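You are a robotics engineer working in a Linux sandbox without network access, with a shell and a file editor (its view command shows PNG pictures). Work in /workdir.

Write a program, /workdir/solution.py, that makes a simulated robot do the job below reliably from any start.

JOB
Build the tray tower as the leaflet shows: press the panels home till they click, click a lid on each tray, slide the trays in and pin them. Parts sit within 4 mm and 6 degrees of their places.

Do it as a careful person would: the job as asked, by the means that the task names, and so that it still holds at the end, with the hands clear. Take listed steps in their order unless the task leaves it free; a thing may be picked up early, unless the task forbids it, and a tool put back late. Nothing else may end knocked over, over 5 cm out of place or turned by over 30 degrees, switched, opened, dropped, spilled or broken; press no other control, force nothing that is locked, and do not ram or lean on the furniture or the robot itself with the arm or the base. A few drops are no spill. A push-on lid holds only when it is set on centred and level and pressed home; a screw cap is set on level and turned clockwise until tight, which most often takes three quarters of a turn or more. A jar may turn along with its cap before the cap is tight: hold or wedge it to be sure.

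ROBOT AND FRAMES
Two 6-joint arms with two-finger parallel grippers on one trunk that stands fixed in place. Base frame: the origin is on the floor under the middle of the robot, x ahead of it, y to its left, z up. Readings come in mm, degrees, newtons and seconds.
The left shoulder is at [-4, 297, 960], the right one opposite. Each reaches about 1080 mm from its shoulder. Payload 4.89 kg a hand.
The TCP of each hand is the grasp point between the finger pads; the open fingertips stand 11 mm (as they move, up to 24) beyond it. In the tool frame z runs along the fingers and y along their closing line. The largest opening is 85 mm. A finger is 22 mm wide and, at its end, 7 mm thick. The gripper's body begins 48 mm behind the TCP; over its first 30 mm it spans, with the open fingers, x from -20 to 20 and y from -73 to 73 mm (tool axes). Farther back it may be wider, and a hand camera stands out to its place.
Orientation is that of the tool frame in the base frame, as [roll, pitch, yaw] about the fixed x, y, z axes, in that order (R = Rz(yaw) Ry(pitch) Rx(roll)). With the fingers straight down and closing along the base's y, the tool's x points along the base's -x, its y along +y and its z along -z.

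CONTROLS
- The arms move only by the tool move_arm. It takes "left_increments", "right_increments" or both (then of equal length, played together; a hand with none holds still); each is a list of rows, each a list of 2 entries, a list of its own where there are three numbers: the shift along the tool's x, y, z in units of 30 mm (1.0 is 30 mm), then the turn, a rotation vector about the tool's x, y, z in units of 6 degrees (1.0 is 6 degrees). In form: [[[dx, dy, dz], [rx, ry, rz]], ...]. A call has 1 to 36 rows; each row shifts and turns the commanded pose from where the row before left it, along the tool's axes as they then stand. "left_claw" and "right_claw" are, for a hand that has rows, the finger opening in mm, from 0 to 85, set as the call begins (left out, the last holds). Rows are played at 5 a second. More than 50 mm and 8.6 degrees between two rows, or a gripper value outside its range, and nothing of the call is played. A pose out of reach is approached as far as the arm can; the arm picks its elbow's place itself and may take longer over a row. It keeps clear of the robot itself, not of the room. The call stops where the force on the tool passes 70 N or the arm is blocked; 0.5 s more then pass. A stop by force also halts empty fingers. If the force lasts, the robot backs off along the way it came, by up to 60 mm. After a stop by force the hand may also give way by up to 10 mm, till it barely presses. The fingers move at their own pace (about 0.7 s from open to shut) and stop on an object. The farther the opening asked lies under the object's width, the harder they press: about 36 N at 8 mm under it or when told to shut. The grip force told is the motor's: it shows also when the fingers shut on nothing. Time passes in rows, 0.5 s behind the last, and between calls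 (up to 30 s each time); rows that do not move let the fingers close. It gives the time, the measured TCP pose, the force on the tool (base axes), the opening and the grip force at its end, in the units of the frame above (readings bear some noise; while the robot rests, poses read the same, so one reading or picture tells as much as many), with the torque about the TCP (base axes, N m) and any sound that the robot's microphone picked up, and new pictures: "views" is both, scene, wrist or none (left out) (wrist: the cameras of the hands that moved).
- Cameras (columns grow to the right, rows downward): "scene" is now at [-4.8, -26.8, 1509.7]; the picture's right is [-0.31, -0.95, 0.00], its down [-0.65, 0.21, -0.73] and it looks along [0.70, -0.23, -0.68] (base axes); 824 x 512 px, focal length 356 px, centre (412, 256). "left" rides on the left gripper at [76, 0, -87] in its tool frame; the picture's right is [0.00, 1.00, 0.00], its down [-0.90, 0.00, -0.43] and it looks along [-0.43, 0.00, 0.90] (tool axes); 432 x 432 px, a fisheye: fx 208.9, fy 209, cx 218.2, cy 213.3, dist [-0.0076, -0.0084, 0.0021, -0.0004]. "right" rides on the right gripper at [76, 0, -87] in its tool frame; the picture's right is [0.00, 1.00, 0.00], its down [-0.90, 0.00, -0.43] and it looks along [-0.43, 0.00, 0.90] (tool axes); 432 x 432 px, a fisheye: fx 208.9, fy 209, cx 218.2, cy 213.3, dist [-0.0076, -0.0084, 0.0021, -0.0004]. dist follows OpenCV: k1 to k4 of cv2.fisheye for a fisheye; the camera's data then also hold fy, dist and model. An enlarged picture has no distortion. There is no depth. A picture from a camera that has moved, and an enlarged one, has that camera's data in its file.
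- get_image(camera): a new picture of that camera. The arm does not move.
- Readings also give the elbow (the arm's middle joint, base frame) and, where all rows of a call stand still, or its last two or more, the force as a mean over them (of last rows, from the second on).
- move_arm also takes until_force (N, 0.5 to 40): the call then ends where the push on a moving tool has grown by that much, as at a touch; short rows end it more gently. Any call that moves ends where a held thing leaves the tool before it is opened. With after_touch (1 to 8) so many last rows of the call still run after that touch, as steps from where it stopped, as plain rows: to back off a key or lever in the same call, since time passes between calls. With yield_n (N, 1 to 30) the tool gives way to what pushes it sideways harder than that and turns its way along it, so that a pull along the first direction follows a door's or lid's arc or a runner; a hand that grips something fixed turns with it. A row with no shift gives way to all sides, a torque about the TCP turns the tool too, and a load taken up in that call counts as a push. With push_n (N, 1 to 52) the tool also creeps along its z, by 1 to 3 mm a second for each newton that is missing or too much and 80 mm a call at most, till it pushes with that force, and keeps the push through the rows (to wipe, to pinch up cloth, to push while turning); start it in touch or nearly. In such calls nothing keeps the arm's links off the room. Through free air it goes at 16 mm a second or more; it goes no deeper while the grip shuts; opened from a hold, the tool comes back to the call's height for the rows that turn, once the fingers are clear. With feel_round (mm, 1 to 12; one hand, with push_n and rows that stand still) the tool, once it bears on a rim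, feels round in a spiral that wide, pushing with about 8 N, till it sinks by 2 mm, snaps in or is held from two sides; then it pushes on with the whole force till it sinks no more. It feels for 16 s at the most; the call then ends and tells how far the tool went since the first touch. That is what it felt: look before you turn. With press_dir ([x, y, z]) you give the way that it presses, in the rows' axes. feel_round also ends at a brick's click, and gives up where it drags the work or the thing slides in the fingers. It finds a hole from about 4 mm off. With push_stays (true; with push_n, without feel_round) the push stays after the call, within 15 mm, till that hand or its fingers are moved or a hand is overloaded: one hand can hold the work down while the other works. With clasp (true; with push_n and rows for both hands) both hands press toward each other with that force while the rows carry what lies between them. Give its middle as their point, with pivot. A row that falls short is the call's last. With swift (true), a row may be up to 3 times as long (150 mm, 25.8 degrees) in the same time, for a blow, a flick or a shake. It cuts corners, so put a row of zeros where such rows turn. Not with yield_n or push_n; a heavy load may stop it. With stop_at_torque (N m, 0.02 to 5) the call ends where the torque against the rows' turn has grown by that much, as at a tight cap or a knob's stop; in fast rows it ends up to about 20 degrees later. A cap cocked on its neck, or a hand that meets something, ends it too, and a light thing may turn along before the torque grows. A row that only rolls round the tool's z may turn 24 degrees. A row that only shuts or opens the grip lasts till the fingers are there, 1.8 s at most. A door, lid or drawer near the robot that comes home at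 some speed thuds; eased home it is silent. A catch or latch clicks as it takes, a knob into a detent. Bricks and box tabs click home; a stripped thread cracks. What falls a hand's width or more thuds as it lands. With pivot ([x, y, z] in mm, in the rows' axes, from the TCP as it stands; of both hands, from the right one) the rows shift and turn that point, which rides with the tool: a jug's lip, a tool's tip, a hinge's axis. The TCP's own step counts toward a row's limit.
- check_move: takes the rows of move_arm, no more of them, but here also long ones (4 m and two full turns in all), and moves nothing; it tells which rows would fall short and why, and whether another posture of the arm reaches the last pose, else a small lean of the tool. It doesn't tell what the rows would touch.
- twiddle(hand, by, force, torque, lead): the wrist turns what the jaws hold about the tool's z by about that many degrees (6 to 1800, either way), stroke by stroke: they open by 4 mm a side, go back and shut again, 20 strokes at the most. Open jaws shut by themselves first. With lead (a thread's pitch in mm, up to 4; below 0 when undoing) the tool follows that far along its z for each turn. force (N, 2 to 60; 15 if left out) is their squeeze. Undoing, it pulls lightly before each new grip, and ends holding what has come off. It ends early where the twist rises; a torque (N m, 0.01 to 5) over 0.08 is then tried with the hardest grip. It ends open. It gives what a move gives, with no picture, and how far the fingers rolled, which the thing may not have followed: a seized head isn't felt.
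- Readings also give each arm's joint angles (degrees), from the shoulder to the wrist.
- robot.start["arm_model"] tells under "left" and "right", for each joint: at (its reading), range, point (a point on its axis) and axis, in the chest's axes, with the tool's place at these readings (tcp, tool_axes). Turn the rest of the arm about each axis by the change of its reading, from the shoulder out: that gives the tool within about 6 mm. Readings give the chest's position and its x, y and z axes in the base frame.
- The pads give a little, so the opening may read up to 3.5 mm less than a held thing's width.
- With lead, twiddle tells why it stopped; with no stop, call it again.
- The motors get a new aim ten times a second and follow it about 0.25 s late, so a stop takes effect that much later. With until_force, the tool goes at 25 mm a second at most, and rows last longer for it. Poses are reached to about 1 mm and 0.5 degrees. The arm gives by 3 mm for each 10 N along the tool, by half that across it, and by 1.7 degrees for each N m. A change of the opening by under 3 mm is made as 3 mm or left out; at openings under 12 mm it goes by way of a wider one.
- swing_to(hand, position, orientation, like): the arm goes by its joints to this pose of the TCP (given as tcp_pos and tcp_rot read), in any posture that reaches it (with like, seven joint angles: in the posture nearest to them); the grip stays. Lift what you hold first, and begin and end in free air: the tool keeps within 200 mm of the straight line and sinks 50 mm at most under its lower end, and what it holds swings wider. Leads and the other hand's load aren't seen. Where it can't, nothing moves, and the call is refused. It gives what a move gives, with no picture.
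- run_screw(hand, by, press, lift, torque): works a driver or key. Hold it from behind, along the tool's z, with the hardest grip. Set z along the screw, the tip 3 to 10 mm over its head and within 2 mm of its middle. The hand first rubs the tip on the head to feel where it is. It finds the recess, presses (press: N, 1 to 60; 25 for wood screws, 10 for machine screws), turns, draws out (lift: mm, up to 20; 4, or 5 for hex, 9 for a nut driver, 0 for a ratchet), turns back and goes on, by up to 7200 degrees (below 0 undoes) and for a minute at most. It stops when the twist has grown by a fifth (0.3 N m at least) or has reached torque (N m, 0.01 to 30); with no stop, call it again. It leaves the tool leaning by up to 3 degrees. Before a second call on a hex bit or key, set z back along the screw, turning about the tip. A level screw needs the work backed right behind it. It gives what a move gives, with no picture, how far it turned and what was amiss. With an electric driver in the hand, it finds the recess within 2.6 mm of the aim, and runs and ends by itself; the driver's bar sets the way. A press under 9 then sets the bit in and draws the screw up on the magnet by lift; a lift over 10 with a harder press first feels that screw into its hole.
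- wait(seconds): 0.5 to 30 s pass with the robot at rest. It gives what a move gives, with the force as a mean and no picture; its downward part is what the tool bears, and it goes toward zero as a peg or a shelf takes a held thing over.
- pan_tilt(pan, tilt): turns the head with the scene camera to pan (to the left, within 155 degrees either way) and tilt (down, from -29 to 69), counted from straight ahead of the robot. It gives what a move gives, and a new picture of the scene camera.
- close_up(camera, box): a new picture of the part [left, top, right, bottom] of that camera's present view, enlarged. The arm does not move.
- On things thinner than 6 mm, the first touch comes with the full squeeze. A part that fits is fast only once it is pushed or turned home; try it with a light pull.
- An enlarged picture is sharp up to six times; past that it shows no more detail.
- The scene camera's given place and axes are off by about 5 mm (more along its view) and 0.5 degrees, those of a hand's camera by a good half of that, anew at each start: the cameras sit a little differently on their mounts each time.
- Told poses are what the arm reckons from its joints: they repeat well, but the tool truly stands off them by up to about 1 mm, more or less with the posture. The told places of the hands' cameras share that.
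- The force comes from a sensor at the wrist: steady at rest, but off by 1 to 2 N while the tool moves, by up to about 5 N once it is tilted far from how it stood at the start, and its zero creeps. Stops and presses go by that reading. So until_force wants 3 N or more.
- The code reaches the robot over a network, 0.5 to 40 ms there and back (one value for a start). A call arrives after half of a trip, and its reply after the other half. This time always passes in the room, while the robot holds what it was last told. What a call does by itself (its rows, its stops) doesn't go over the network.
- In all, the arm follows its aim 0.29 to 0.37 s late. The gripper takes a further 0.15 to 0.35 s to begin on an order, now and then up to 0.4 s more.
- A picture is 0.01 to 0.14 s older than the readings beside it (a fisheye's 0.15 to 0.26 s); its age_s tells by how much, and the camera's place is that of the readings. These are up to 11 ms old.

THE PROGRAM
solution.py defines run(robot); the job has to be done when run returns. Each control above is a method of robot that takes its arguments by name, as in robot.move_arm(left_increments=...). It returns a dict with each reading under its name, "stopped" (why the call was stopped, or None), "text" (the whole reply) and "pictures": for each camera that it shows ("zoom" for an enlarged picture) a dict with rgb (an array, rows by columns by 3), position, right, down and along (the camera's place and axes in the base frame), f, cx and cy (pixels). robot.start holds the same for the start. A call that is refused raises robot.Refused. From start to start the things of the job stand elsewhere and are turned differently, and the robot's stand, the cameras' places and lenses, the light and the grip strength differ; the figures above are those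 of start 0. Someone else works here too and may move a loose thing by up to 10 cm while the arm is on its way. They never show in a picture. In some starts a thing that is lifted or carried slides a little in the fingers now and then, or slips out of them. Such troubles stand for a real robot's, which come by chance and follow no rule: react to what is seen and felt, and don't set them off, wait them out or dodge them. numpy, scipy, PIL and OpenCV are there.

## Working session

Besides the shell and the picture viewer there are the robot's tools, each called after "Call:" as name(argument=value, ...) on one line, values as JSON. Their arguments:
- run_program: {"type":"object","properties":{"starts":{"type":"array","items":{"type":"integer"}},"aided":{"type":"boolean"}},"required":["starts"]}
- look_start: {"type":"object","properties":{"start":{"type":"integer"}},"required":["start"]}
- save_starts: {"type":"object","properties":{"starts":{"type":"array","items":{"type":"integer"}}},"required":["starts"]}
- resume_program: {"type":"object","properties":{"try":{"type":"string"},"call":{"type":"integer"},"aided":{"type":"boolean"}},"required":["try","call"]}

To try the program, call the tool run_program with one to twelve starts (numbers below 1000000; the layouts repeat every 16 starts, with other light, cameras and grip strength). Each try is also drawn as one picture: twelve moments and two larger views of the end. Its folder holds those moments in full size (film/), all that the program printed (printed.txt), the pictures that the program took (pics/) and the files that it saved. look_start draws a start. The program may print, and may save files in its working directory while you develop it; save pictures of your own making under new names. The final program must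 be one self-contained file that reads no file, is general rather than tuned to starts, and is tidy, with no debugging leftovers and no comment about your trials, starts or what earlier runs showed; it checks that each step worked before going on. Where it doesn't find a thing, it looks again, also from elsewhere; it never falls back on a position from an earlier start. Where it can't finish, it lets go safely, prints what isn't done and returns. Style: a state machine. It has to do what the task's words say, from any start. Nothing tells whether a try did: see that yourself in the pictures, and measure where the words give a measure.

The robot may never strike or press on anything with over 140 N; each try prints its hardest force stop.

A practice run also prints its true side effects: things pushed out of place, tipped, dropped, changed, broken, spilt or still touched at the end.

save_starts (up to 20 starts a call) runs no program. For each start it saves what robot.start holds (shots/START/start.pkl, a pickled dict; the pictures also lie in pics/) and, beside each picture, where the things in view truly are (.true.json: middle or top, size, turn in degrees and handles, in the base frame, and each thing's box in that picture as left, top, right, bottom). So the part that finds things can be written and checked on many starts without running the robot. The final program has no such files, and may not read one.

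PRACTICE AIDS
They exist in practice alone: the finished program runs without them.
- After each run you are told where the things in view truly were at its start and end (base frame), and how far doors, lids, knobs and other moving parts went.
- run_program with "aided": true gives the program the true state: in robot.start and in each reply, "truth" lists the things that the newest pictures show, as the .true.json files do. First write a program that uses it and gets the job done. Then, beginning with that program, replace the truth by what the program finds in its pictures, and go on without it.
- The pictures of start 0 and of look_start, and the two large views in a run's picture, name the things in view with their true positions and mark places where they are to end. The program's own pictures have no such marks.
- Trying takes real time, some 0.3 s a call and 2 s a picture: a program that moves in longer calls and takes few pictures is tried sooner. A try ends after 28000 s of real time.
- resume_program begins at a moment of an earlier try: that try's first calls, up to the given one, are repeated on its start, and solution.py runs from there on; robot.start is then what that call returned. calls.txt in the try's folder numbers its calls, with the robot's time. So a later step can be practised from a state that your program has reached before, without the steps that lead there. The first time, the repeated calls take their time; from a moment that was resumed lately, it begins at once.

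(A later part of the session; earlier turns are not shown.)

```bash
cd /workdir && cat src/i_builder.py
```

```text
# ---------------------------------------------------------------- the state machine

STEPS = PANELS + ("top",) + TRAYS + ("pin",)
HARDEST_PRESS = 56.0
MOST_TRIES = 24   # moves and setbacks for one step of the leaflet
MOST_MISSES = 3   # failed tries at a seat, before the thing is put down and taken anew
PROBES = ((0, 0), (1.3, 0), (-1.3, 0), (0, 1.1), (0, -1.1), (2.6, 0), (-2.6, 0), (0, 2.2), (0, -2.2), (4, 0), (-4, 0))


def make_parts():
    """All things, in the order in which they are best looked for."""
    parts = {name: Thing(name) for name in ("rack", "block") + TRAYS + ("leaflet", "base", "top") + PANELS + ("pin",)}
    parts.update({f"lid {number}": Thing(f"lid {number}", "lid") for number in range(1, len(TRAYS) + 1)})
    for name, offset in IN_HOLDER.items():
        parts[name].put(offset, parts[HOLDERS[name]])
    return parts


class Builder:
    """Each state is a method that does one step, checks it and returns the next state, or raises a Setback."""

    def __init__(self, robot):
        self.link = Link(robot)
        self.parts = make_parts()
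        self.room = Room(list(self.parts.values()))
        self.hands = [Hand(name, self.link, self.room) for name in HANDS]
        for hand, other in zip(self.hands, reversed(self.hands)):
            hand.other = other
        self.eyes = Eyes(self.link, self.room, self.parts, self.hands)
        self.planner = Planner(self.room, self.parts, self.hands)
        self.hand = None       # the one at work; the other rests
        self.move = None
        self.retreat = None    # where the hand backs off to if the present step fails
        self.focus = None      # where the present step takes place
        self.misses = 0        # failed tries at the seat with the present hold
        self.tries = Counter()

    def run(self):
        state = State.SURVEY
        while state is not State.DONE:
            try:
                debug("--", state.name, self.link.reading["clock"])
                state = getattr(self, state.name.lower())()
            except Setback as setback:
                print(f"{state.name.lower()}: {setback}")
                if isinstance(setback, NoWay):
                    self.room.bumps.clear()
                state = self.after_setback(state)
        undone = [name for name in STEPS if not self.parts[name].fitted]
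        print("Not done: " + ", ".join(undone) if undone else "The tray tower is built and pinned.")

    def step(self):
        """The part that the leaflet asks for next."""
        return next((name for name in STEPS if not self.parts[name].fitted), None)

    def after_setback(self, state):
        task = "finish" if state is State.FINISH else "survey" if state is State.SURVEY else self.step()
        self.tries[task] += 1
        if task == "finish":
            return State.FINISH if self.tries[task] < 3 else State.DONE
        if task == "survey":
            return State.SURVEY if self.tries[task] < 5 else State.DONE
        return State.RECOVER if self.tries[task] < MOST_TRIES else State.FINISH

    # ---- helpers

    def lost(self):
        return [thing.name for thing in self.room.missing() if thing.kind != "leaflet"]

    def look_round(self, point):
        self.eyes.look_over(self.hand, point)
        if self.hand.calibrated and any(thing.kind in LOOSE and thing.losses for thing in self.room.missing()):
            self.eyes.hunt(self.hand, point)
            self.eyes.look_over(self.hand, point)

    def choose_rest(self, hand):
        """Parks the hand where it hides the least of the table from the head."""
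        table, area = self.room.table.place, self.eyes.work_area()
        side = np.sign(hand.foot[1])
        view = copy.copy(self.eyes.scene_lens)

        def hiding(tool):
            view.boxes, view.balls = [], hand.balls(tool)
            return view.hidden(area).mean() - 0.0002 * side * apply(inv(table), tool[:3, 3])[1]

        rests = [flat(*hand.foot[:2], height, heading(table) + side * swing) @ shift(x=out) @ pointing(0)
                 for swing in range(-40, 70, 8) for out, height in ((380, 1180), (320, 1130))]
        for tool in sorted(rests, key=hiding):
            if self.room.margin(hand, [tool], OPEN) > 12:
                with suppress(NoWay):
                    hand.travel(tool)
                    return tool
        return hand.aim

    def park(self, hand):
        if difference(hand.aim, hand.rest)[0] > 10:
            hand.travel(hand.rest)

    def take_up(self, hand):
        """Makes this the hand at work."""
        self.park(hand.other)
        self.hand = self.planner.favourite = hand
        if not hand.calibrated:
            self.eyes.calibrate(hand)

    def tool_at(self, off=(0, 0, 0)):
        """The tool pose that puts the held thing this far from its seat."""
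        return self.move.seat.place(off) @ inv(self.move.thing.offset)

    def gone_in(self):
        """How far the held thing is from its seat, along the seat's axes."""
        seat = self.move.seat
        return (self.move.thing.place[:3, 3] - seat.place()[:3, 3]) @ seat.frame[:3, :3]

    def holding(self):
        grasp, gap = self.move.grasp, self.hand.gap
        return 8 < gap < grasp.opening - 3 if grasp.askew else max(1.2, grasp.width - 5) < gap < grasp.width + 3

    def check_hold(self):
        if not self.holding():
            raise Setback(f"the {self.move.thing.name} is not held as it should be")

    def confirm(self, thing, picture, refine=True):
        """Makes sure that the place of a thing is known exactly."""
        if self.eyes.locate(thing, picture, refine=refine) in (Sight.GONE, Sight.DOUBTFUL):
            self.focus = thing.place[:3, 3]
            thing.go_missing()
            raise Setback(f"the {thing.name} is not where it was")
        if thing.doubt > 2 * EXACT:
            raise Setback(f"the {thing.name} does not show well")

    def look_at_seat(self, refine):
        """Measures the held thing and what it is to go on, in one picture."""
        thing, seat, hand, _ = self.move
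        self.check_hold()
        host = seat.parent and seat.parent.root
        picture = hand.picture(np.vstack([apply(each.place, each.wire()) for each in (thing, host) if each]))
        if self.eyes.see_load(hand, picture) in (Sight.GONE, Sight.DOUBTFUL) and seat.action is not State.LAY:
            raise self.miss("does not sit in the fingers as it should")
        if host and seat.action is not State.SLIDE:
            self.confirm(host, picture, refine)

    def miss(self, what):
        self.misses += 1
        return Setback(f"the {self.move.thing.name} {what}")

    def probes(self):
        """Shifts round the seat, first along the way in which the fingers hold the thing least surely."""
        ways = unit(self.hand.aim[:3, :2].T * (1, 1, 0)) @ self.move.seat.frame[:3, :3]
        return np.array(PROBES) @ ways

    def lower(self, depth, step):
        """Lowers the held thing to this height over its seat. Tells whether something bore it before."""
        unloaded = self.hand.force
        while self.gone_in()[2] > depth:
            self.hand.slide_by((0, 0, -np.clip(self.gone_in()[2] + 0.5, step, 4.5)), 1.5)
            debug("down", self.gone_in(), self.hand.force - unloaded)
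            self.check_hold()
            if (self.hand.force - unloaded)[2] > 2.5:
                return self.gone_in()[2] > depth
        return False

    def enter(self):
        """Brings the held thing past the rim of its seat, or else to where it has sunk the deepest."""
        thing, seat, hand, _ = self.move
        over, heights, clicks = seat.lead_in[-1][2] - 2, [], self.link.clicks
        for probe in self.probes():
            hand.settle(self.tool_at(probe + (0, 0, over)), thing.offset[:3, 3])
            if not self.lower(max(over - 8, over / 2), 2) or self.link.clicks > clicks:
                return
            heights.append((self.gone_in()[2] + 0.2 * np.linalg.norm(probe), tuple(probe)))
            hand.slide_by((0, 0, over - self.gone_in()[2] + 1), 3)
        hand.settle(self.tool_at(np.add(min(heights)[1], (0, 0, over))), thing.offset[:3, 3])

    def set_down(self):
        """Lowers the held thing until something bears it. Tells whether that is its seat."""
        return self.lower(-18, 1.5) and self.gone_in()[2] < 6

    # ---- states

    def survey(self):
        """Finds the table, takes the arms out of the head's view and looks for all things."""
        tries = self.tries["survey"]
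        pan, tilt = self.link.robot.start["head pan, tilt"]
        first = self.link.robot.start if not tries else self.link.call("pan_tilt", pan=pan + (12, -12, 25, -25)[tries - 1], tilt=tilt)
        self.eyes.find_table(first["pictures"]["scene"])
        rests = [self.choose_rest(hand) for hand in self.hands]
        self.eyes.find_table(self.link.picture("scene", None, None))
        self.eyes.scan_scene()
        for hand, rest in zip(self.hands, rests):
            hand.rests_at(rest)
        middle = apply(self.room.table.place, (200, 330, 0))
        self.hand = self.planner.favourite = min(self.hands, key=lambda hand: np.linalg.norm(hand.foot - middle))
        return State.SEARCH

    def search(self):
        """Looks for what is missing from ever new places, then measures what only the head has seen."""
        hand = self.hand
        if self.focus is not None:
            self.look_round(self.focus)
        if self.lost():
            if not hand.load:
                self.park(hand)
            self.eyes.scan_scene()
        for spot in itertools.product((170, 380), (400, 180, 650), [0]):
            if self.lost():
                self.look_round(apply(self.room.table.place, spot))
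        if self.parts["base"].known:
            self.take_up(hand)
        for thing in self.room.standing():
            if thing.known and thing.doubt > HAND_DOUBT and not hand.load:
                self.eyes.look_over(hand, thing.place[:3, 3])
        if self.lost() and not self.room.fallen():
            raise Setback("cannot find: " + ", ".join(self.lost()))
        return State.PLAN

    def plan(self):
        """Chooses the next move; with a thing in hand, whether to go on with it or to put it away."""
        if self.hand.load:
            thing, seat, hand, grasp = self.move
            if self.misses >= MOST_MISSES or self.planner.seat_margin(hand, thing, grasp._replace(tool=inv(thing.offset)), seat) < -3:
                self.planner.note_failure(self.move)
                self.move = self.move._replace(seat=self.planner.put_away(self.move) or seat)
                self.misses = 0
            return State.CARRY
        if self.lost() and not self.room.fallen():
            return State.SEARCH
        self.tries[self.step()] += 1
        if self.step() is None or self.tries[self.step()] > MOST_TRIES:
            return State.FINISH
        move = self.planner.next_move(self.step())
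        if move is None:
            raise Setback(f"no hand gets at the {self.step()} part")
        debug("move", move.thing.name, move.seat.parent and move.seat.parent.name, move.hand.name, move.grasp[1:],
              self.planner.pick_margin(move.hand, move.thing, move.grasp), self.planner.seat_margin(move.hand, move.thing, move.grasp, move.seat))
        self.take_up(move.hand)
        self.move, self.misses = move, 0
        return State.PICK

    def pick(self):
        """Looks at the thing from just over it, takes it and lifts it."""
        thing, _, hand, grasp = self.move
        root, expected = thing.root, thing.place
        self.focus = expected[:3, 3]
        self.planner.note_failure(self.move)
        if in_tower(thing):
            self.confirm(root, self.eyes.tower_picture(hand))
        hand.travel(shift(*approach(thing, grasp)) @ thing.place @ grasp.tool, grasp.opening)
        if not in_tower(thing):
            picture = hand.picture(apply(root.place, root.wire()))
            if root is not thing:
                self.eyes.check_holder(root, picture, thing)
            if not thing.known:
                raise Setback(f"the {thing.name} does not stand in its holder")
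            self.confirm(root, picture)
        distance, angle = difference(expected, thing.place)
        if distance > 25 or angle > 15:
            self.planner.forget_failure(self.move)
            return State.PLAN
        if self.planner.pick_margin(hand, thing, grasp) < -2:
            return State.PLAN
        tool, way_in, way_out = thing.place @ grasp.tool, approach(thing, grasp), lift(thing)
        self.retreat = shift(*way_in) @ tool
        hand.play(line(hand.aim, self.retreat, 10) + line(self.retreat, shift(*0.64 * way_in) @ tool, 10), still=0)
        if hand.play(line(hand.aim, tool, 5), until_force=8):
            raise Setback(f"the fingers meet something on their way down to the {thing.name}")
        hand.settle(tool, (0, 0, 0))
        hand.play([], gap=0, free=False)
        debug("grip", hand.gap, hand.force)
        self.check_hold()
        x, _, z, _, tilt, _ = to_twist(inv(tool) @ hand.place)
        thing.put(inv(grasp.tool @ from_twist(np.array([x, 0, z, 0, tilt, 0]))), hand)
        hand.load, hand.pinch, thing.losses, self.retreat = thing, grasp.pinch, 0, None
        if hand.slide_by(way_out, 8):
            raise Setback(f"the {thing.name} does not come up")
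        debug("lift", hand.gap, hand.force)
        self.check_hold()
        self.planner.forget_failure(self.move)
        return State.CARRY

    def carry(self):
        """Brings the thing up to its seat, looking at both on the way."""
        thing, seat, hand, _ = self.move
        self.focus = seat.place()[:3, 3]
        if thing.fallen:
            hand.rise(160)
            self.check_hold()
            self.eyes.see_load(hand, hand.picture())
        picture = None
        if seat.action is State.SLIDE:
            picture = self.eyes.tower_picture(hand)
        elif seat.parent and seat.parent.kind in TRAYS:
            picture = self.eyes.tray_picture(hand, seat.parent, heading(self.tool_at()) + 180)
        if picture:
            self.confirm(seat.parent, picture)
        hand.travel(self.tool_at(seat.lead_in[0]))
        self.look_at_seat(refine=not picture)
        for off in seat.lead_in[1:]:
            self.retreat = self.tool_at(seat.lead_in[0])
            if hand.play(line(hand.aim, self.retreat, 10) + line(self.retreat, self.tool_at(off), 8)):
                raise Setback(f"the {thing.name} does not get to its seat")
            self.look_at_seat(refine=False)
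        return seat.action

    def press(self):
        """Sets the thing into its seat and presses, step by step, until it clicks."""
        thing, _, hand, _ = self.move
        clicks, unloaded, touch = self.link.clicks, hand.force, None
        self.enter()
        while self.link.clicks == clicks:
            height, push = self.gone_in()[2], np.linalg.norm(hand.force - unloaded)
            debug("press", self.gone_in(), hand.force - unloaded, hand.gap)
            if touch is None and push > 10:
                touch = height
            slid = touch is not None and height < touch - 4
            if slid or push > (HARDEST_PRESS if height < 8 else 25) or height < -18:
                if slid:
                    thing.put(inv(hand.place) @ shift(z=touch - 1 - height) @ thing.place, hand)
                if thing.kind == "back" and self.gone_in()[2] < 4:   # its faces look alike, but it clicks one way round only
                    thing.put(thing.offset @ turn("z", 180), hand)
                raise self.miss("slides in the fingers as it is pressed" if slid else "does not click home")
            hand.slide_by((0, 0, -np.clip(height - 2, 3, 5)), 1.5)
            self.check_hold()
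        debug("home", self.gone_in(), hand.force - unloaded)
        return State.RELEASE

    def slide(self):
        """Slides the tray along its rails until it meets the back."""
        thing, seat, hand, _ = self.move
        base = seat.parent
        hand.settle(self.tool_at(seat.lead_in[-1]), apply(thing.offset, (0, 44, 0)))
        self.retreat = self.tool_at((0, TRAY_ENTRY - 12, 4))
        for along, height in ((TRAY_ENTRY + 20, 7), (TRAY_ENTRY + 36, 2.5), (2.5, 1.5)):
            stopped = hand.slide_by(base.place[:3, :3] @ ((0, along, height) - self.gone_in()), 5, until_force=7)
            debug("slide", self.gone_in(), hand.force @ base.place[:3, :3], stopped)
            self.check_hold()
            if (stopped and self.gone_in()[1] < -2) or (along == TRAY_ENTRY + 36 and self.eyes.tower_gives_way(hand)):
                raise self.miss("tray catches in the tower")
        if not self.set_down():
            raise self.miss("tray does not come to lie on its rails")
        return State.RELEASE

    def thread(self):
        """Lowers the pin through the handles, feeling round where it catches."""
        thing, seat, hand, _ = self.move
        hand.settle(self.tool_at((0, 0, 130)), thing.offset[:3, 3])
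        self.retreat = self.tool_at(seat.lead_in[0])
        for probe in self.probes():
            if probe.any():
                hand.play(line(hand.aim, self.tool_at(probe + (0, 0, self.gone_in()[2] + 4)), 2), free=False)
            stopped = hand.slide_by((0, 0, -self.gone_in()[2] - 3), 4, until_force=6)
            debug("thread", self.gone_in(), hand.force, stopped)
            self.check_hold()
            if self.gone_in()[2] < 3:
                return State.RELEASE
        raise self.miss("does not go through the handles")

    def lay(self):
        """Lowers the thing until the table or its holder bears it."""
        thing, seat, hand, _ = self.move
        self.retreat = self.tool_at(seat.lead_in[0])
        if seat.parent:
            self.enter()
        else:
            hand.settle(self.tool_at((0, 0, 20)), thing.offset[:3, 3])
        if not self.set_down():
            self.misses = MOST_MISSES
            raise Setback(f"the {thing.name} does not come to rest where it is put down")
        return State.RELEASE

    def release(self):
        """Eases off, opens and draws the hand clear."""
        thing, seat, hand, _ = self.move
        hand.play(line(hand.aim, hand.place, 5), free=False)
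        hand.play([], gap=hand.gap + 10, free=False)
        thing.fallen = seat.parent is None and thing.kind in HOLDERS
        thing.put(seat.offset if seat.parent else thing.place if thing.fallen else levelled(thing.place), seat.parent)
        hand.load, self.retreat = None, None
        hand.play(line(hand.aim, shift(*(seat.frame[:3, :3] @ seat.way_out)) @ hand.aim, 10))
        return State.CHECK

    def check(self):
        """Looks whether the thing has stayed where it was let go."""
        thing, seat, hand, _ = self.move
        root = thing.root
        if seat.action is State.SLIDE:
            picture = self.eyes.tower_picture(hand)
            self.confirm(root, picture)
            self.eyes.see_tray(thing, picture)
            if thing.offset[1, 3] < seat.offset[1, 3] - 2:
                raise Setback(f"the {thing.name} tray stands out of the tower")
            thing.fitted = True
        elif thing.fallen:
            thing.last = thing.place
            self.eyes.examine(hand, thing)
        else:
            thing.fitted = seat.parent is self.parts["base"]
            self.confirm(root, hand.picture(apply(root.place, root.wire())))
        return State.PLAN

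    def recover(self):
        """Backs the hand off and takes stock of what it holds."""
        hand, retreat = self.hand, self.retreat
        self.retreat = None
        if hand.load and not self.holding():
            self.focus = hand.load.place[:3, 3]
            hand.load.go_missing()
            hand.load = None
        if self.move and not hand.load:
            hand.play([], gap=max(self.move.grasp.opening, hand.gap + 8), free=False)
        if retreat is not None:
            hand.play(line(hand.aim, retreat, 8))
        if hand.load and 0 < self.misses < MOST_MISSES and not self.room.missing():
            return State.PLAN
        hand.rise(200)
        return State.SEARCH

    def finish(self):
        """Puts down what the hand may still hold, and takes the hands clear."""
        hand = self.hand
        if self.retreat is not None:
            self.recover()
        if hand.load:
            seat = self.planner.put_away(self.move)
            if seat is None:
                raise Setback(f"there is no place to put the {hand.load.name} down")
            self.move = self.move._replace(seat=seat)
            self.carry()
            self.lay()
            self.release()
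        self.park(hand)
        return State.DONE


def run(robot):
    Builder(robot).run()
```

```bash
cd /workdir && cat src/a_geometry.py src/b_parts.py
```

```text
"""Builds the tray tower: back, sides, top, four lidded trays and the locking pin.

Lengths are in mm, angles in degrees, forces in N. A pose is a 4 x 4 matrix.
"""
import copy
import itertools
import time
from collections import Counter, namedtuple
from contextlib import contextmanager, suppress
from enum import Enum, auto
from functools import lru_cache

import cv2
import numpy as np
from scipy.optimize import least_squares
from scipy.spatial.distance import cdist
from scipy.spatial.transform import Rotation

# ---------------------------------------------------------------- geometry

EYE = np.eye(4)
AXES = np.eye(3)


def pose(rotation=AXES, position=(0, 0, 0)):
    matrix = np.eye(4)
    matrix[:3, :3] = rotation
    matrix[:3, 3] = position
    return matrix


def shift(x=0.0, y=0.0, z=0.0):
    return pose(position=(x, y, z))


def turn(axis, degrees):
    c, s = np.cos(np.radians(degrees)), np.sin(np.radians(degrees))
    i, j = {"x": (1, 2), "y": (2, 0), "z": (0, 1)}[axis]
    matrix = np.eye(4)
    matrix[i, i] = matrix[j, j] = c
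    matrix[j, i], matrix[i, j] = s, -s
    return matrix


inv = np.linalg.inv


def squared(matrix):
    """The same pose, rid of rounding errors."""
    return pose(Rotation.from_matrix(matrix[:3, :3]).as_matrix(), matrix[:3, 3])


def apply(matrix, points):
    return np.asarray(points, float) @ matrix[:3, :3].T + matrix[:3, 3]


def from_twist(twist):
    """The pose for three shifts and a rotation vector."""
    return pose(Rotation.from_rotvec(twist[3:], degrees=True).as_matrix(), twist[:3])


def to_twist(matrix):
    return np.r_[matrix[:3, 3], Rotation.from_matrix(matrix[:3, :3]).as_rotvec(degrees=True)]


def difference(a, b):
    """The distance and the angle between two poses."""
    twist = to_twist(inv(a) @ b)
    return np.linalg.norm(twist[:3]), np.linalg.norm(twist[3:])


def heading(matrix):
    return np.degrees(np.arctan2(matrix[1, 0], matrix[0, 0]))


def slant(matrix):
    """How far a part's z axis is from the vertical."""
    return np.degrees(np.arccos(np.clip(matrix[2, 2], -1, 1)))


def flat(x, y, z, yaw):
    return shift(x, y, z) @ turn("z", yaw)


def wrap(degrees):
    return (degrees + 180) % 360 - 180


def unit(vectors):
    vectors = np.asarray(vectors, float)
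    return vectors / np.maximum(np.linalg.norm(vectors, axis=-1, keepdims=True), 1e-9)


def dot(a, b):
    return np.einsum("...i,...i", a, b)


def pointing(yaw, lean=0.0):
    """A tool turned so that its camera trails the heading yaw and its fingers lean ahead."""
    return turn("z", yaw) @ turn("y", 180 - lean)


class Box:
    def __init__(self, xs, ys, zs, frame=EYE):
        limits = np.sort(np.array([xs, ys, zs], float), axis=1)
        self.half = (limits[:, 1] - limits[:, 0]) / 2
        self.frame = frame @ pose(position=limits.mean(axis=1))

    def placed(self, frame, grow=0.0):
        box = copy.copy(self)
        box.half, box.frame = self.half + grow, frame @ self.frame
        return box

    def wire(self, spacing):
        """Points along the twelve edges."""
        ticks = [np.linspace(-1, 1, max(2, int(np.ceil(2 * h / spacing)) + 1)) for h in self.half]
        grid = np.array(list(itertools.product(*ticks)))
        return apply(self.frame, grid[(np.abs(grid) == 1).sum(axis=1) >= 2] * self.half)


class Boxes:
    """Several boxes, stacked so that they can be tested all at once."""

    def __init__(self, boxes):
        boxes = list(boxes)
        frames = np.array([box.frame for box in boxes]).reshape(-1, 4, 4)
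        self.axes, self.centres = frames[:, :3, :3], frames[:, :3, 3]
        self.halves = np.array([box.half for box in boxes]).reshape(-1, 3)
        self.extents = (np.abs(self.axes) @ self.halves[..., None])[..., 0]

    def near(self, groups, reach):
        """The pairs of a group of points and a box that may come within reach of each other."""
        columns = groups.transpose(0, 2, 1)
        low, high = columns.min(axis=2, initial=np.inf) - reach, columns.max(axis=2, initial=-np.inf) + reach
        return np.nonzero(np.all((self.centres - self.extents < high[:, None])
                                 & (self.centres + self.extents > low[:, None]), axis=2))

    def clearance(self, groups, radii=0.0, reach=30.0):
        """For each group of points, the gap from balls round them to the nearest box, up to reach."""
        group, box = self.near(groups, reach + np.max(radii))
        local = self.axes[box].transpose(0, 2, 1) @ (groups[group] - self.centres[box, None]).transpose(0, 2, 1)
        over = np.abs(local) - self.halves[box, :, None]
        gaps = np.sqrt(np.sum(np.maximum(over, 0) ** 2, axis=1)) + np.minimum(over.max(axis=1), 0) - radii
        least = np.full(len(groups), reach)
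        np.minimum.at(least, group, gaps.min(axis=1, initial=reach))
        return least

    def crossed(self, starts, ends):
        """Which of the straight lines run through any of the boxes."""
        hit = np.zeros(starts.shape[:-1], bool)
        for i in self.near(np.vstack([starts.reshape(-1, 3), ends.reshape(-1, 3)])[None], 0)[1]:
            start, way = (starts - self.centres[i]) @ self.axes[i], (ends - starts) @ self.axes[i]
            way = np.where(np.abs(way) < 1e-9, 1e-9, way)
            middle, half = -start / way, self.halves[i] / np.abs(way)
            hit |= np.maximum((middle - half).max(axis=-1), 0) < np.minimum((middle + half).min(axis=-1), 1)
        return hit


# ---------------------------------------------------------------- the parts

UP = AXES[2]
TINTS = {  # weights on the contrasts in R, G and B that tell a part from what lies round it; the stronger of them counts
    "white": [(0.0, 0.3, 0.7)], "wood": [(0.5, 0.6, -0.1)], "black": [(-0.4, -0.3, -0.3)],
    "grey": [(-2.0, 0.0, 2.0), (-0.2, -0.2, -0.2)], "steel": [(0.0, 0.3, 0.7), (-0.4, -0.3, -0.3)],
    "teal": [(-1.0, 0.7, 0.3)], "purple": [(0.3, -1.2, 0.9)], "green": [(-0.8, 1.1, -0.3)],
    "yellow": [(0.5, 0.5, -1.0)], "red": [(1.0, -0.7, -0.3)], "blue": [(-0.8, 0.0, 0.8)],
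    "brown": [(2.0, 0.0, -2.0), (-0.4, -0.3, -0.3)],
}


class Shape:
    """A part's solid boxes, and points on those of its edges that show in pictures."""

    def __init__(self):
        self.boxes = []
        self.coloured = []
        self.rows = []

    def solid(self, box, tint=None):
        self.boxes.append(box)
        if tint:
            self.coloured.append((box, tint))

    def point(self, place, tangent, face_a, face_b, tint, outline_only=False, bulge=0.0):
        self.rows.append(np.r_[place, unit(tangent), face_a, face_b, TINTS[tint][0], TINTS[tint][-1],
                               outline_only, bulge])

    def edge(self, start, end, face_a, face_b, tint, outline_only=False, bulge=0.0, spacing=2.5):
        start, end = np.array(start, float), np.array(end, float)
        count = max(2, int(np.linalg.norm(end - start) / spacing))
        for share in (np.arange(count) + 0.5) / count:
            self.point(start + share * (end - start), end - start, face_a, face_b, tint, outline_only, bulge)

    def rectangle(self, xs, ys, z, tint, trim=0.7, face=UP, sense=1, **options):
        """The rim of a level face; sense -1 makes it the rim of a hole."""
        for side in (0, 1):
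            out = (2 * side - 1) * sense
            self.edge((xs[side], ys[0] + trim, z), (xs[side], ys[1] - trim, z), face, (out, 0, 0), tint, **options)
            self.edge((xs[0] + trim, ys[side], z), (xs[1] - trim, ys[side], z), face, (0, out, 0), tint, **options)

    def block(self, xs, ys, zs, tint, radius=0.0, outline_only=False):
        """A solid box whose upright corners may be rounded."""
        self.solid(Box(xs, ys, zs), tint)
        self.rectangle(xs, ys, zs[1], tint, radius + 0.7, outline_only=outline_only)
        if tint != "wood":   # shaded wood looks like the table
            self.rectangle(xs, ys, zs[0], tint, radius + 0.7, face=-UP, outline_only=True)
        if not radius:
            for i, j in itertools.product((0, 1), repeat=2):
                self.edge((xs[i], ys[j], zs[0] + 0.7), (xs[i], ys[j], zs[1] - 0.7),
                          (2 * i - 1, 0, 0), (0, 2 * j - 1, 0), tint, outline_only)

    def circle(self, centre, radius, tint, face=UP, sense=1, painted=False, count=16, **options):
        for angle in np.linspace(0, 2 * np.pi, count, endpoint=False):
            out = np.array([np.cos(angle), np.sin(angle), 0])
            side = 0.01 * out - face if painted else sense * out
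            self.point(np.array(centre) + radius * out, np.cross(UP, out), face, side, tint, **options)

    def rod(self, radius, zs, tint, spacing):
        """An upright cylinder. Its outline lies wherever its side turns away from the camera."""
        self.solid(Box(around(0, 0.7 * radius), around(0, 0.7 * radius), zs), tint)
        for bulge in (radius, -radius):
            self.edge((0, 0, zs[0] + 2), (0, 0, zs[1] - 2), UP, UP, tint, bulge=bulge, spacing=spacing)

    def done(self):
        table = np.array(self.rows)
        self.points, self.tangents, self.face_a, self.face_b = np.split(table[:, :12], 4, axis=1)
        self.tints = table[:, 12:18].reshape(-1, 2, 3)
        self.outline_only, self.bulge = table[:, 18] > 0, table[:, 19]
        self.wire = np.vstack([box.wire(max(12, box.half.max() / 10)) for box in self.boxes])
        self.middle = (self.wire.min(axis=0) + self.wire.max(axis=0)) / 2
        return self


def around(middle, half):
    return middle - half, middle + half


BASE_HEIGHT = 18.0
PANEL_HEIGHT = 132.0     # between the shoulders
FOOT_TAB = 11.5
HEAD_TAB = 7.5
PANEL_X = 31.0
PIN_Y = -52.0
TRAY_HOLE_Y = -62.5
TRAY_HEIGHT = 14.0
LID_LIP = 3.8
LID_PLATE = 6.0
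LID_HEIGHT = 14.5
TOP_PLATE = 8.0
TOP_HEIGHT = 28.0
RAILS = (4.0, 36.0, 68.0, 100.0)   # their upper faces, over the base
PIN_LENGTH = 140.0
PIN_HEAD = 16.0
TABLE_HEIGHT = 740.0
TABLE_SIZE = (790.0, 833.0)   # front to back, wall to left edge


def base_shape():
    """Origin under its middle; the trays enter from -y, the purple side stands at +x."""
    shape = Shape()
    shape.block((-60, 60), (-80, 80), (0, BASE_HEIGHT), "white", radius=10)
    for xs, ys in ((around(0, 20.4), around(58.5, 3.4)), (around(PANEL_X, 3.4), around(10, 30.4)),
                   (around(-PANEL_X, 3.4), around(-15, 12.4)), (around(-PANEL_X, 3.4), around(35, 12.4))):
        shape.rectangle(xs, ys, BASE_HEIGHT - 0.8, "white", sense=-1)
    shape.circle((47, 10, BASE_HEIGHT), 5, "purple", painted=True)
    shape.circle((-47, 10, BASE_HEIGHT), 5, "teal", painted=True)
    return shape.done()


def panel_shape(half_width, tint, tabs, rail_side, fallen=False):
    """Origin in the middle of the lower shoulder; x runs through the panel. A fallen one shows its tabs and rails."""
    shape = Shape()
    shape.block((-3, 3), (-half_width, half_width), (0, PANEL_HEIGHT), tint, outline_only=fallen)
    for ys, zs in [((-15, 15), (PANEL_HEIGHT, PANEL_HEIGHT + HEAD_TAB))] + [(ys, (-FOOT_TAB, 0)) for ys in tabs]:
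        if fallen:
            shape.block((-3, 3), ys, zs, tint, outline_only=True)
        else:
            shape.solid(Box((-3, 3), ys, zs))
    for side in (1, -1):   # a held panel is seen edge on, where only the edges across it tell how it sits
        for y, z, half, face in ((half_width, 0, 2.2, -UP), (half_width, PANEL_HEIGHT, 2.2, UP),
                                 (15, PANEL_HEIGHT, 2, UP), (13, PANEL_HEIGHT + HEAD_TAB, 0.6, UP)):
            shape.edge((-half, side * y, z), (half, side * y, z), face, (0, side, 0), tint, fallen, spacing=half / 4)
    for rail in RAILS if rail_side else ():
        shape.block(sorted((3 * rail_side, 8 * rail_side)), (-half_width, half_width), (rail - 4, rail), tint,
                    outline_only=True)
        for z, face in ((rail, UP), (rail - 4, -UP)) if fallen else ():
            shape.edge((8 * rail_side, 4 - half_width, z), (8 * rail_side, half_width - 4, z), face, face, tint,
                       spacing=5)
    return shape.done()


def top_shape():
    """Origin on its underside, midway between the side slots."""
    shape = Shape()
    shape.block((-41.7, 41.7), (-44.8, 53.8), (0, TOP_PLATE), "white", radius=4)
    for xs, ys in ((around(0, 15.4), around(48.5, 3.4)), (around(PANEL_X, 3.4), around(0, 15.4)),
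                   (around(-PANEL_X, 3.4), around(0, 15.4))):
        shape.rectangle(xs, ys, TOP_PLATE, "white", sense=-1)
    shape.solid(Box((-7, 7), (-22, 22), (TOP_PLATE, TOP_HEIGHT)))
    return shape.done()


def tray_shape(tint):
    """Origin under the middle of its body; the handle points to -y."""
    shape = Shape()
    shape.block((-27, 27), (-44, 44), (0, TRAY_HEIGHT), tint, radius=4, outline_only=True)
    shape.block((-13, 13), (-74, -44), (0, TRAY_HEIGHT), tint, outline_only=True)
    shape.edge((-12, -74, TRAY_HEIGHT), (12, -74, TRAY_HEIGHT), UP, (0, -1, 0), tint)
    shape.circle((0, TRAY_HOLE_Y, TRAY_HEIGHT - 2), 4.5, tint, sense=-1)
    return shape.done()


def lid_shape():
    """Origin under its middle."""
    shape = Shape()
    shape.block((-27, 27), (-44, 44), (LID_LIP, LID_PLATE), "white", radius=4, outline_only=True)
    shape.solid(Box((-24, 24), (-41, 41), (0, LID_LIP)))
    shape.solid(Box((-6, 6), (-18, 18), (LID_PLATE, LID_HEIGHT)))
    for end in (1, -1):   # what shows of it between the fingers that hold its tray
        for y, half in ((44, 11), (18, 4)):
            shape.edge((-half, end * y, LID_PLATE), (half, end * y, LID_PLATE), UP, (0, end, 0), "white", spacing=half / 3)
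    return shape.done()


def rack_shape():
    shape = Shape()
    shape.block((-110, 110), (-55, 55), (0, 18), "wood", radius=6)
    return shape.done()


def pin_block_shape():
    shape = Shape()
    shape.block((-30, 30), (-30, 30), (0, 45), "wood", radius=5)
    return shape.done()


def pin_shape():
    """Origin at its tip."""
    shape = Shape()
    shape.rod(3, (0, PIN_LENGTH - PIN_HEAD), "steel", spacing=5)
    shape.rod(9, (PIN_LENGTH - PIN_HEAD, PIN_LENGTH), "black", spacing=1.5)
    shape.circle((0, 0, 0.5), 2.5, "steel", face=-UP, count=32, outline_only=True)
    shape.circle((0, 0, PIN_LENGTH - PIN_HEAD), 9, "black", face=-UP, count=24, outline_only=True)
    shape.circle((0, 0, PIN_LENGTH - 1), 8.5, "black", count=24, outline_only=True)
    return shape.done()


def leaflet_shape():
    """Origin in the middle of its foot; it leans back toward +x."""
    shape = Shape()
    board = turn("y", -60.5)
    shape.solid(Box((0, 301), (-210, 210), (-6, 0), board))
    shape.coloured += [(Box((4, 40), (-210, 210), (0, 2)), "white"), (Box((-30, -4), (-210, 210), (0, 2)), "brown"),
                       (Box((-4, 24), (-290, -226), (0, 2)), "brown")]
    shape.solid(Box((0, 160), (-210, 210), (0, 4)))
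    corners = apply(board, [(0, -210, 0), (301, -210, 0), (301, 210, 0), (0, 210, 0)])
    for start, end in zip(corners, np.roll(corners, -1, axis=0)):
        out = unit(np.cross(end - start, board[:3, 2]))
        shape.edge(start, end, board[:3, 2], 0.01 * out - board[:3, 2], "white", spacing=8)
    return shape.done()


def table_shape():
    """Origin on its top, at the front corner by the wall; x runs to the back, y to the left."""
    shape = Shape()
    depth, width = TABLE_SIZE
    shape.solid(Box((0, depth), (0, width), (-25, -1)))
    shape.edge((0, 0, 0), (depth, 0, 0), UP, (0, -0.01, -1), "brown", spacing=8)
    shape.edge((0, width, 0), (depth, width, 0), UP, (0, 0.01, -1), "brown", spacing=8)
    shape.edge((0, 0, 0), (0, width, 0), UP, (-0.01, 0, -1), "white", spacing=8)
    return shape.done()


TRAYS = ("green", "yellow", "red", "blue")   # from the bottom up, as in the leaflet
PANEL_BUILDS = {"back": (34, "grey", [(-20, 20)], 0), "purple": (45, "purple", [(-30, 30)], -1),
                "teal": (45, "teal", [(-37, -13), (13, 37)], 1)}
PANELS = tuple(PANEL_BUILDS)
SHAPES = {
    "base": base_shape(), "top": top_shape(), "lid": lid_shape(), "rack": rack_shape(),
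    "block": pin_block_shape(), "pin": pin_shape(), "leaflet": leaflet_shape(), "table": table_shape(),
    **{kind: panel_shape(*build) for kind, build in PANEL_BUILDS.items()},
    **{colour: tray_shape(colour) for colour in TRAYS},
}
FALLEN_SHAPES = SHAPES | {kind: panel_shape(*build, fallen=True) for kind, build in PANEL_BUILDS.items()}
NEARLY_SYMMETRIC = {"top": shift(y=9) @ turn("z", 180), "base": turn("z", 180)}
LOOSE = PANELS + TRAYS + ("top", "lid", "pin")
HOLDERS = {**dict.fromkeys(PANELS, "rack"), "pin": "block"}
IN_HOLDER = {"back": flat(0, 0, 18, 90), "purple": shift(85, 0, 18), "teal": shift(-85, 0, 18), "pin": shift(z=5)}
ON_TRAY = shift(z=TRAY_HEIGHT - LID_LIP)
IN_TOWER = {
    "back": flat(0, 58.5, BASE_HEIGHT, 90),
    "purple": flat(PANEL_X, 10, BASE_HEIGHT, 0),
    "teal": flat(-PANEL_X, 10, BASE_HEIGHT, 0),
    "top": shift(0, 10, BASE_HEIGHT + PANEL_HEIGHT),
    "pin": shift(0, PIN_Y, BASE_HEIGHT + RAILS[-1] + TRAY_HEIGHT + PIN_HEAD - PIN_LENGTH),
    **{colour: shift(0, PIN_Y - TRAY_HOLE_Y, BASE_HEIGHT + rail) for colour, rail in zip(TRAYS, RAILS)},
}
```

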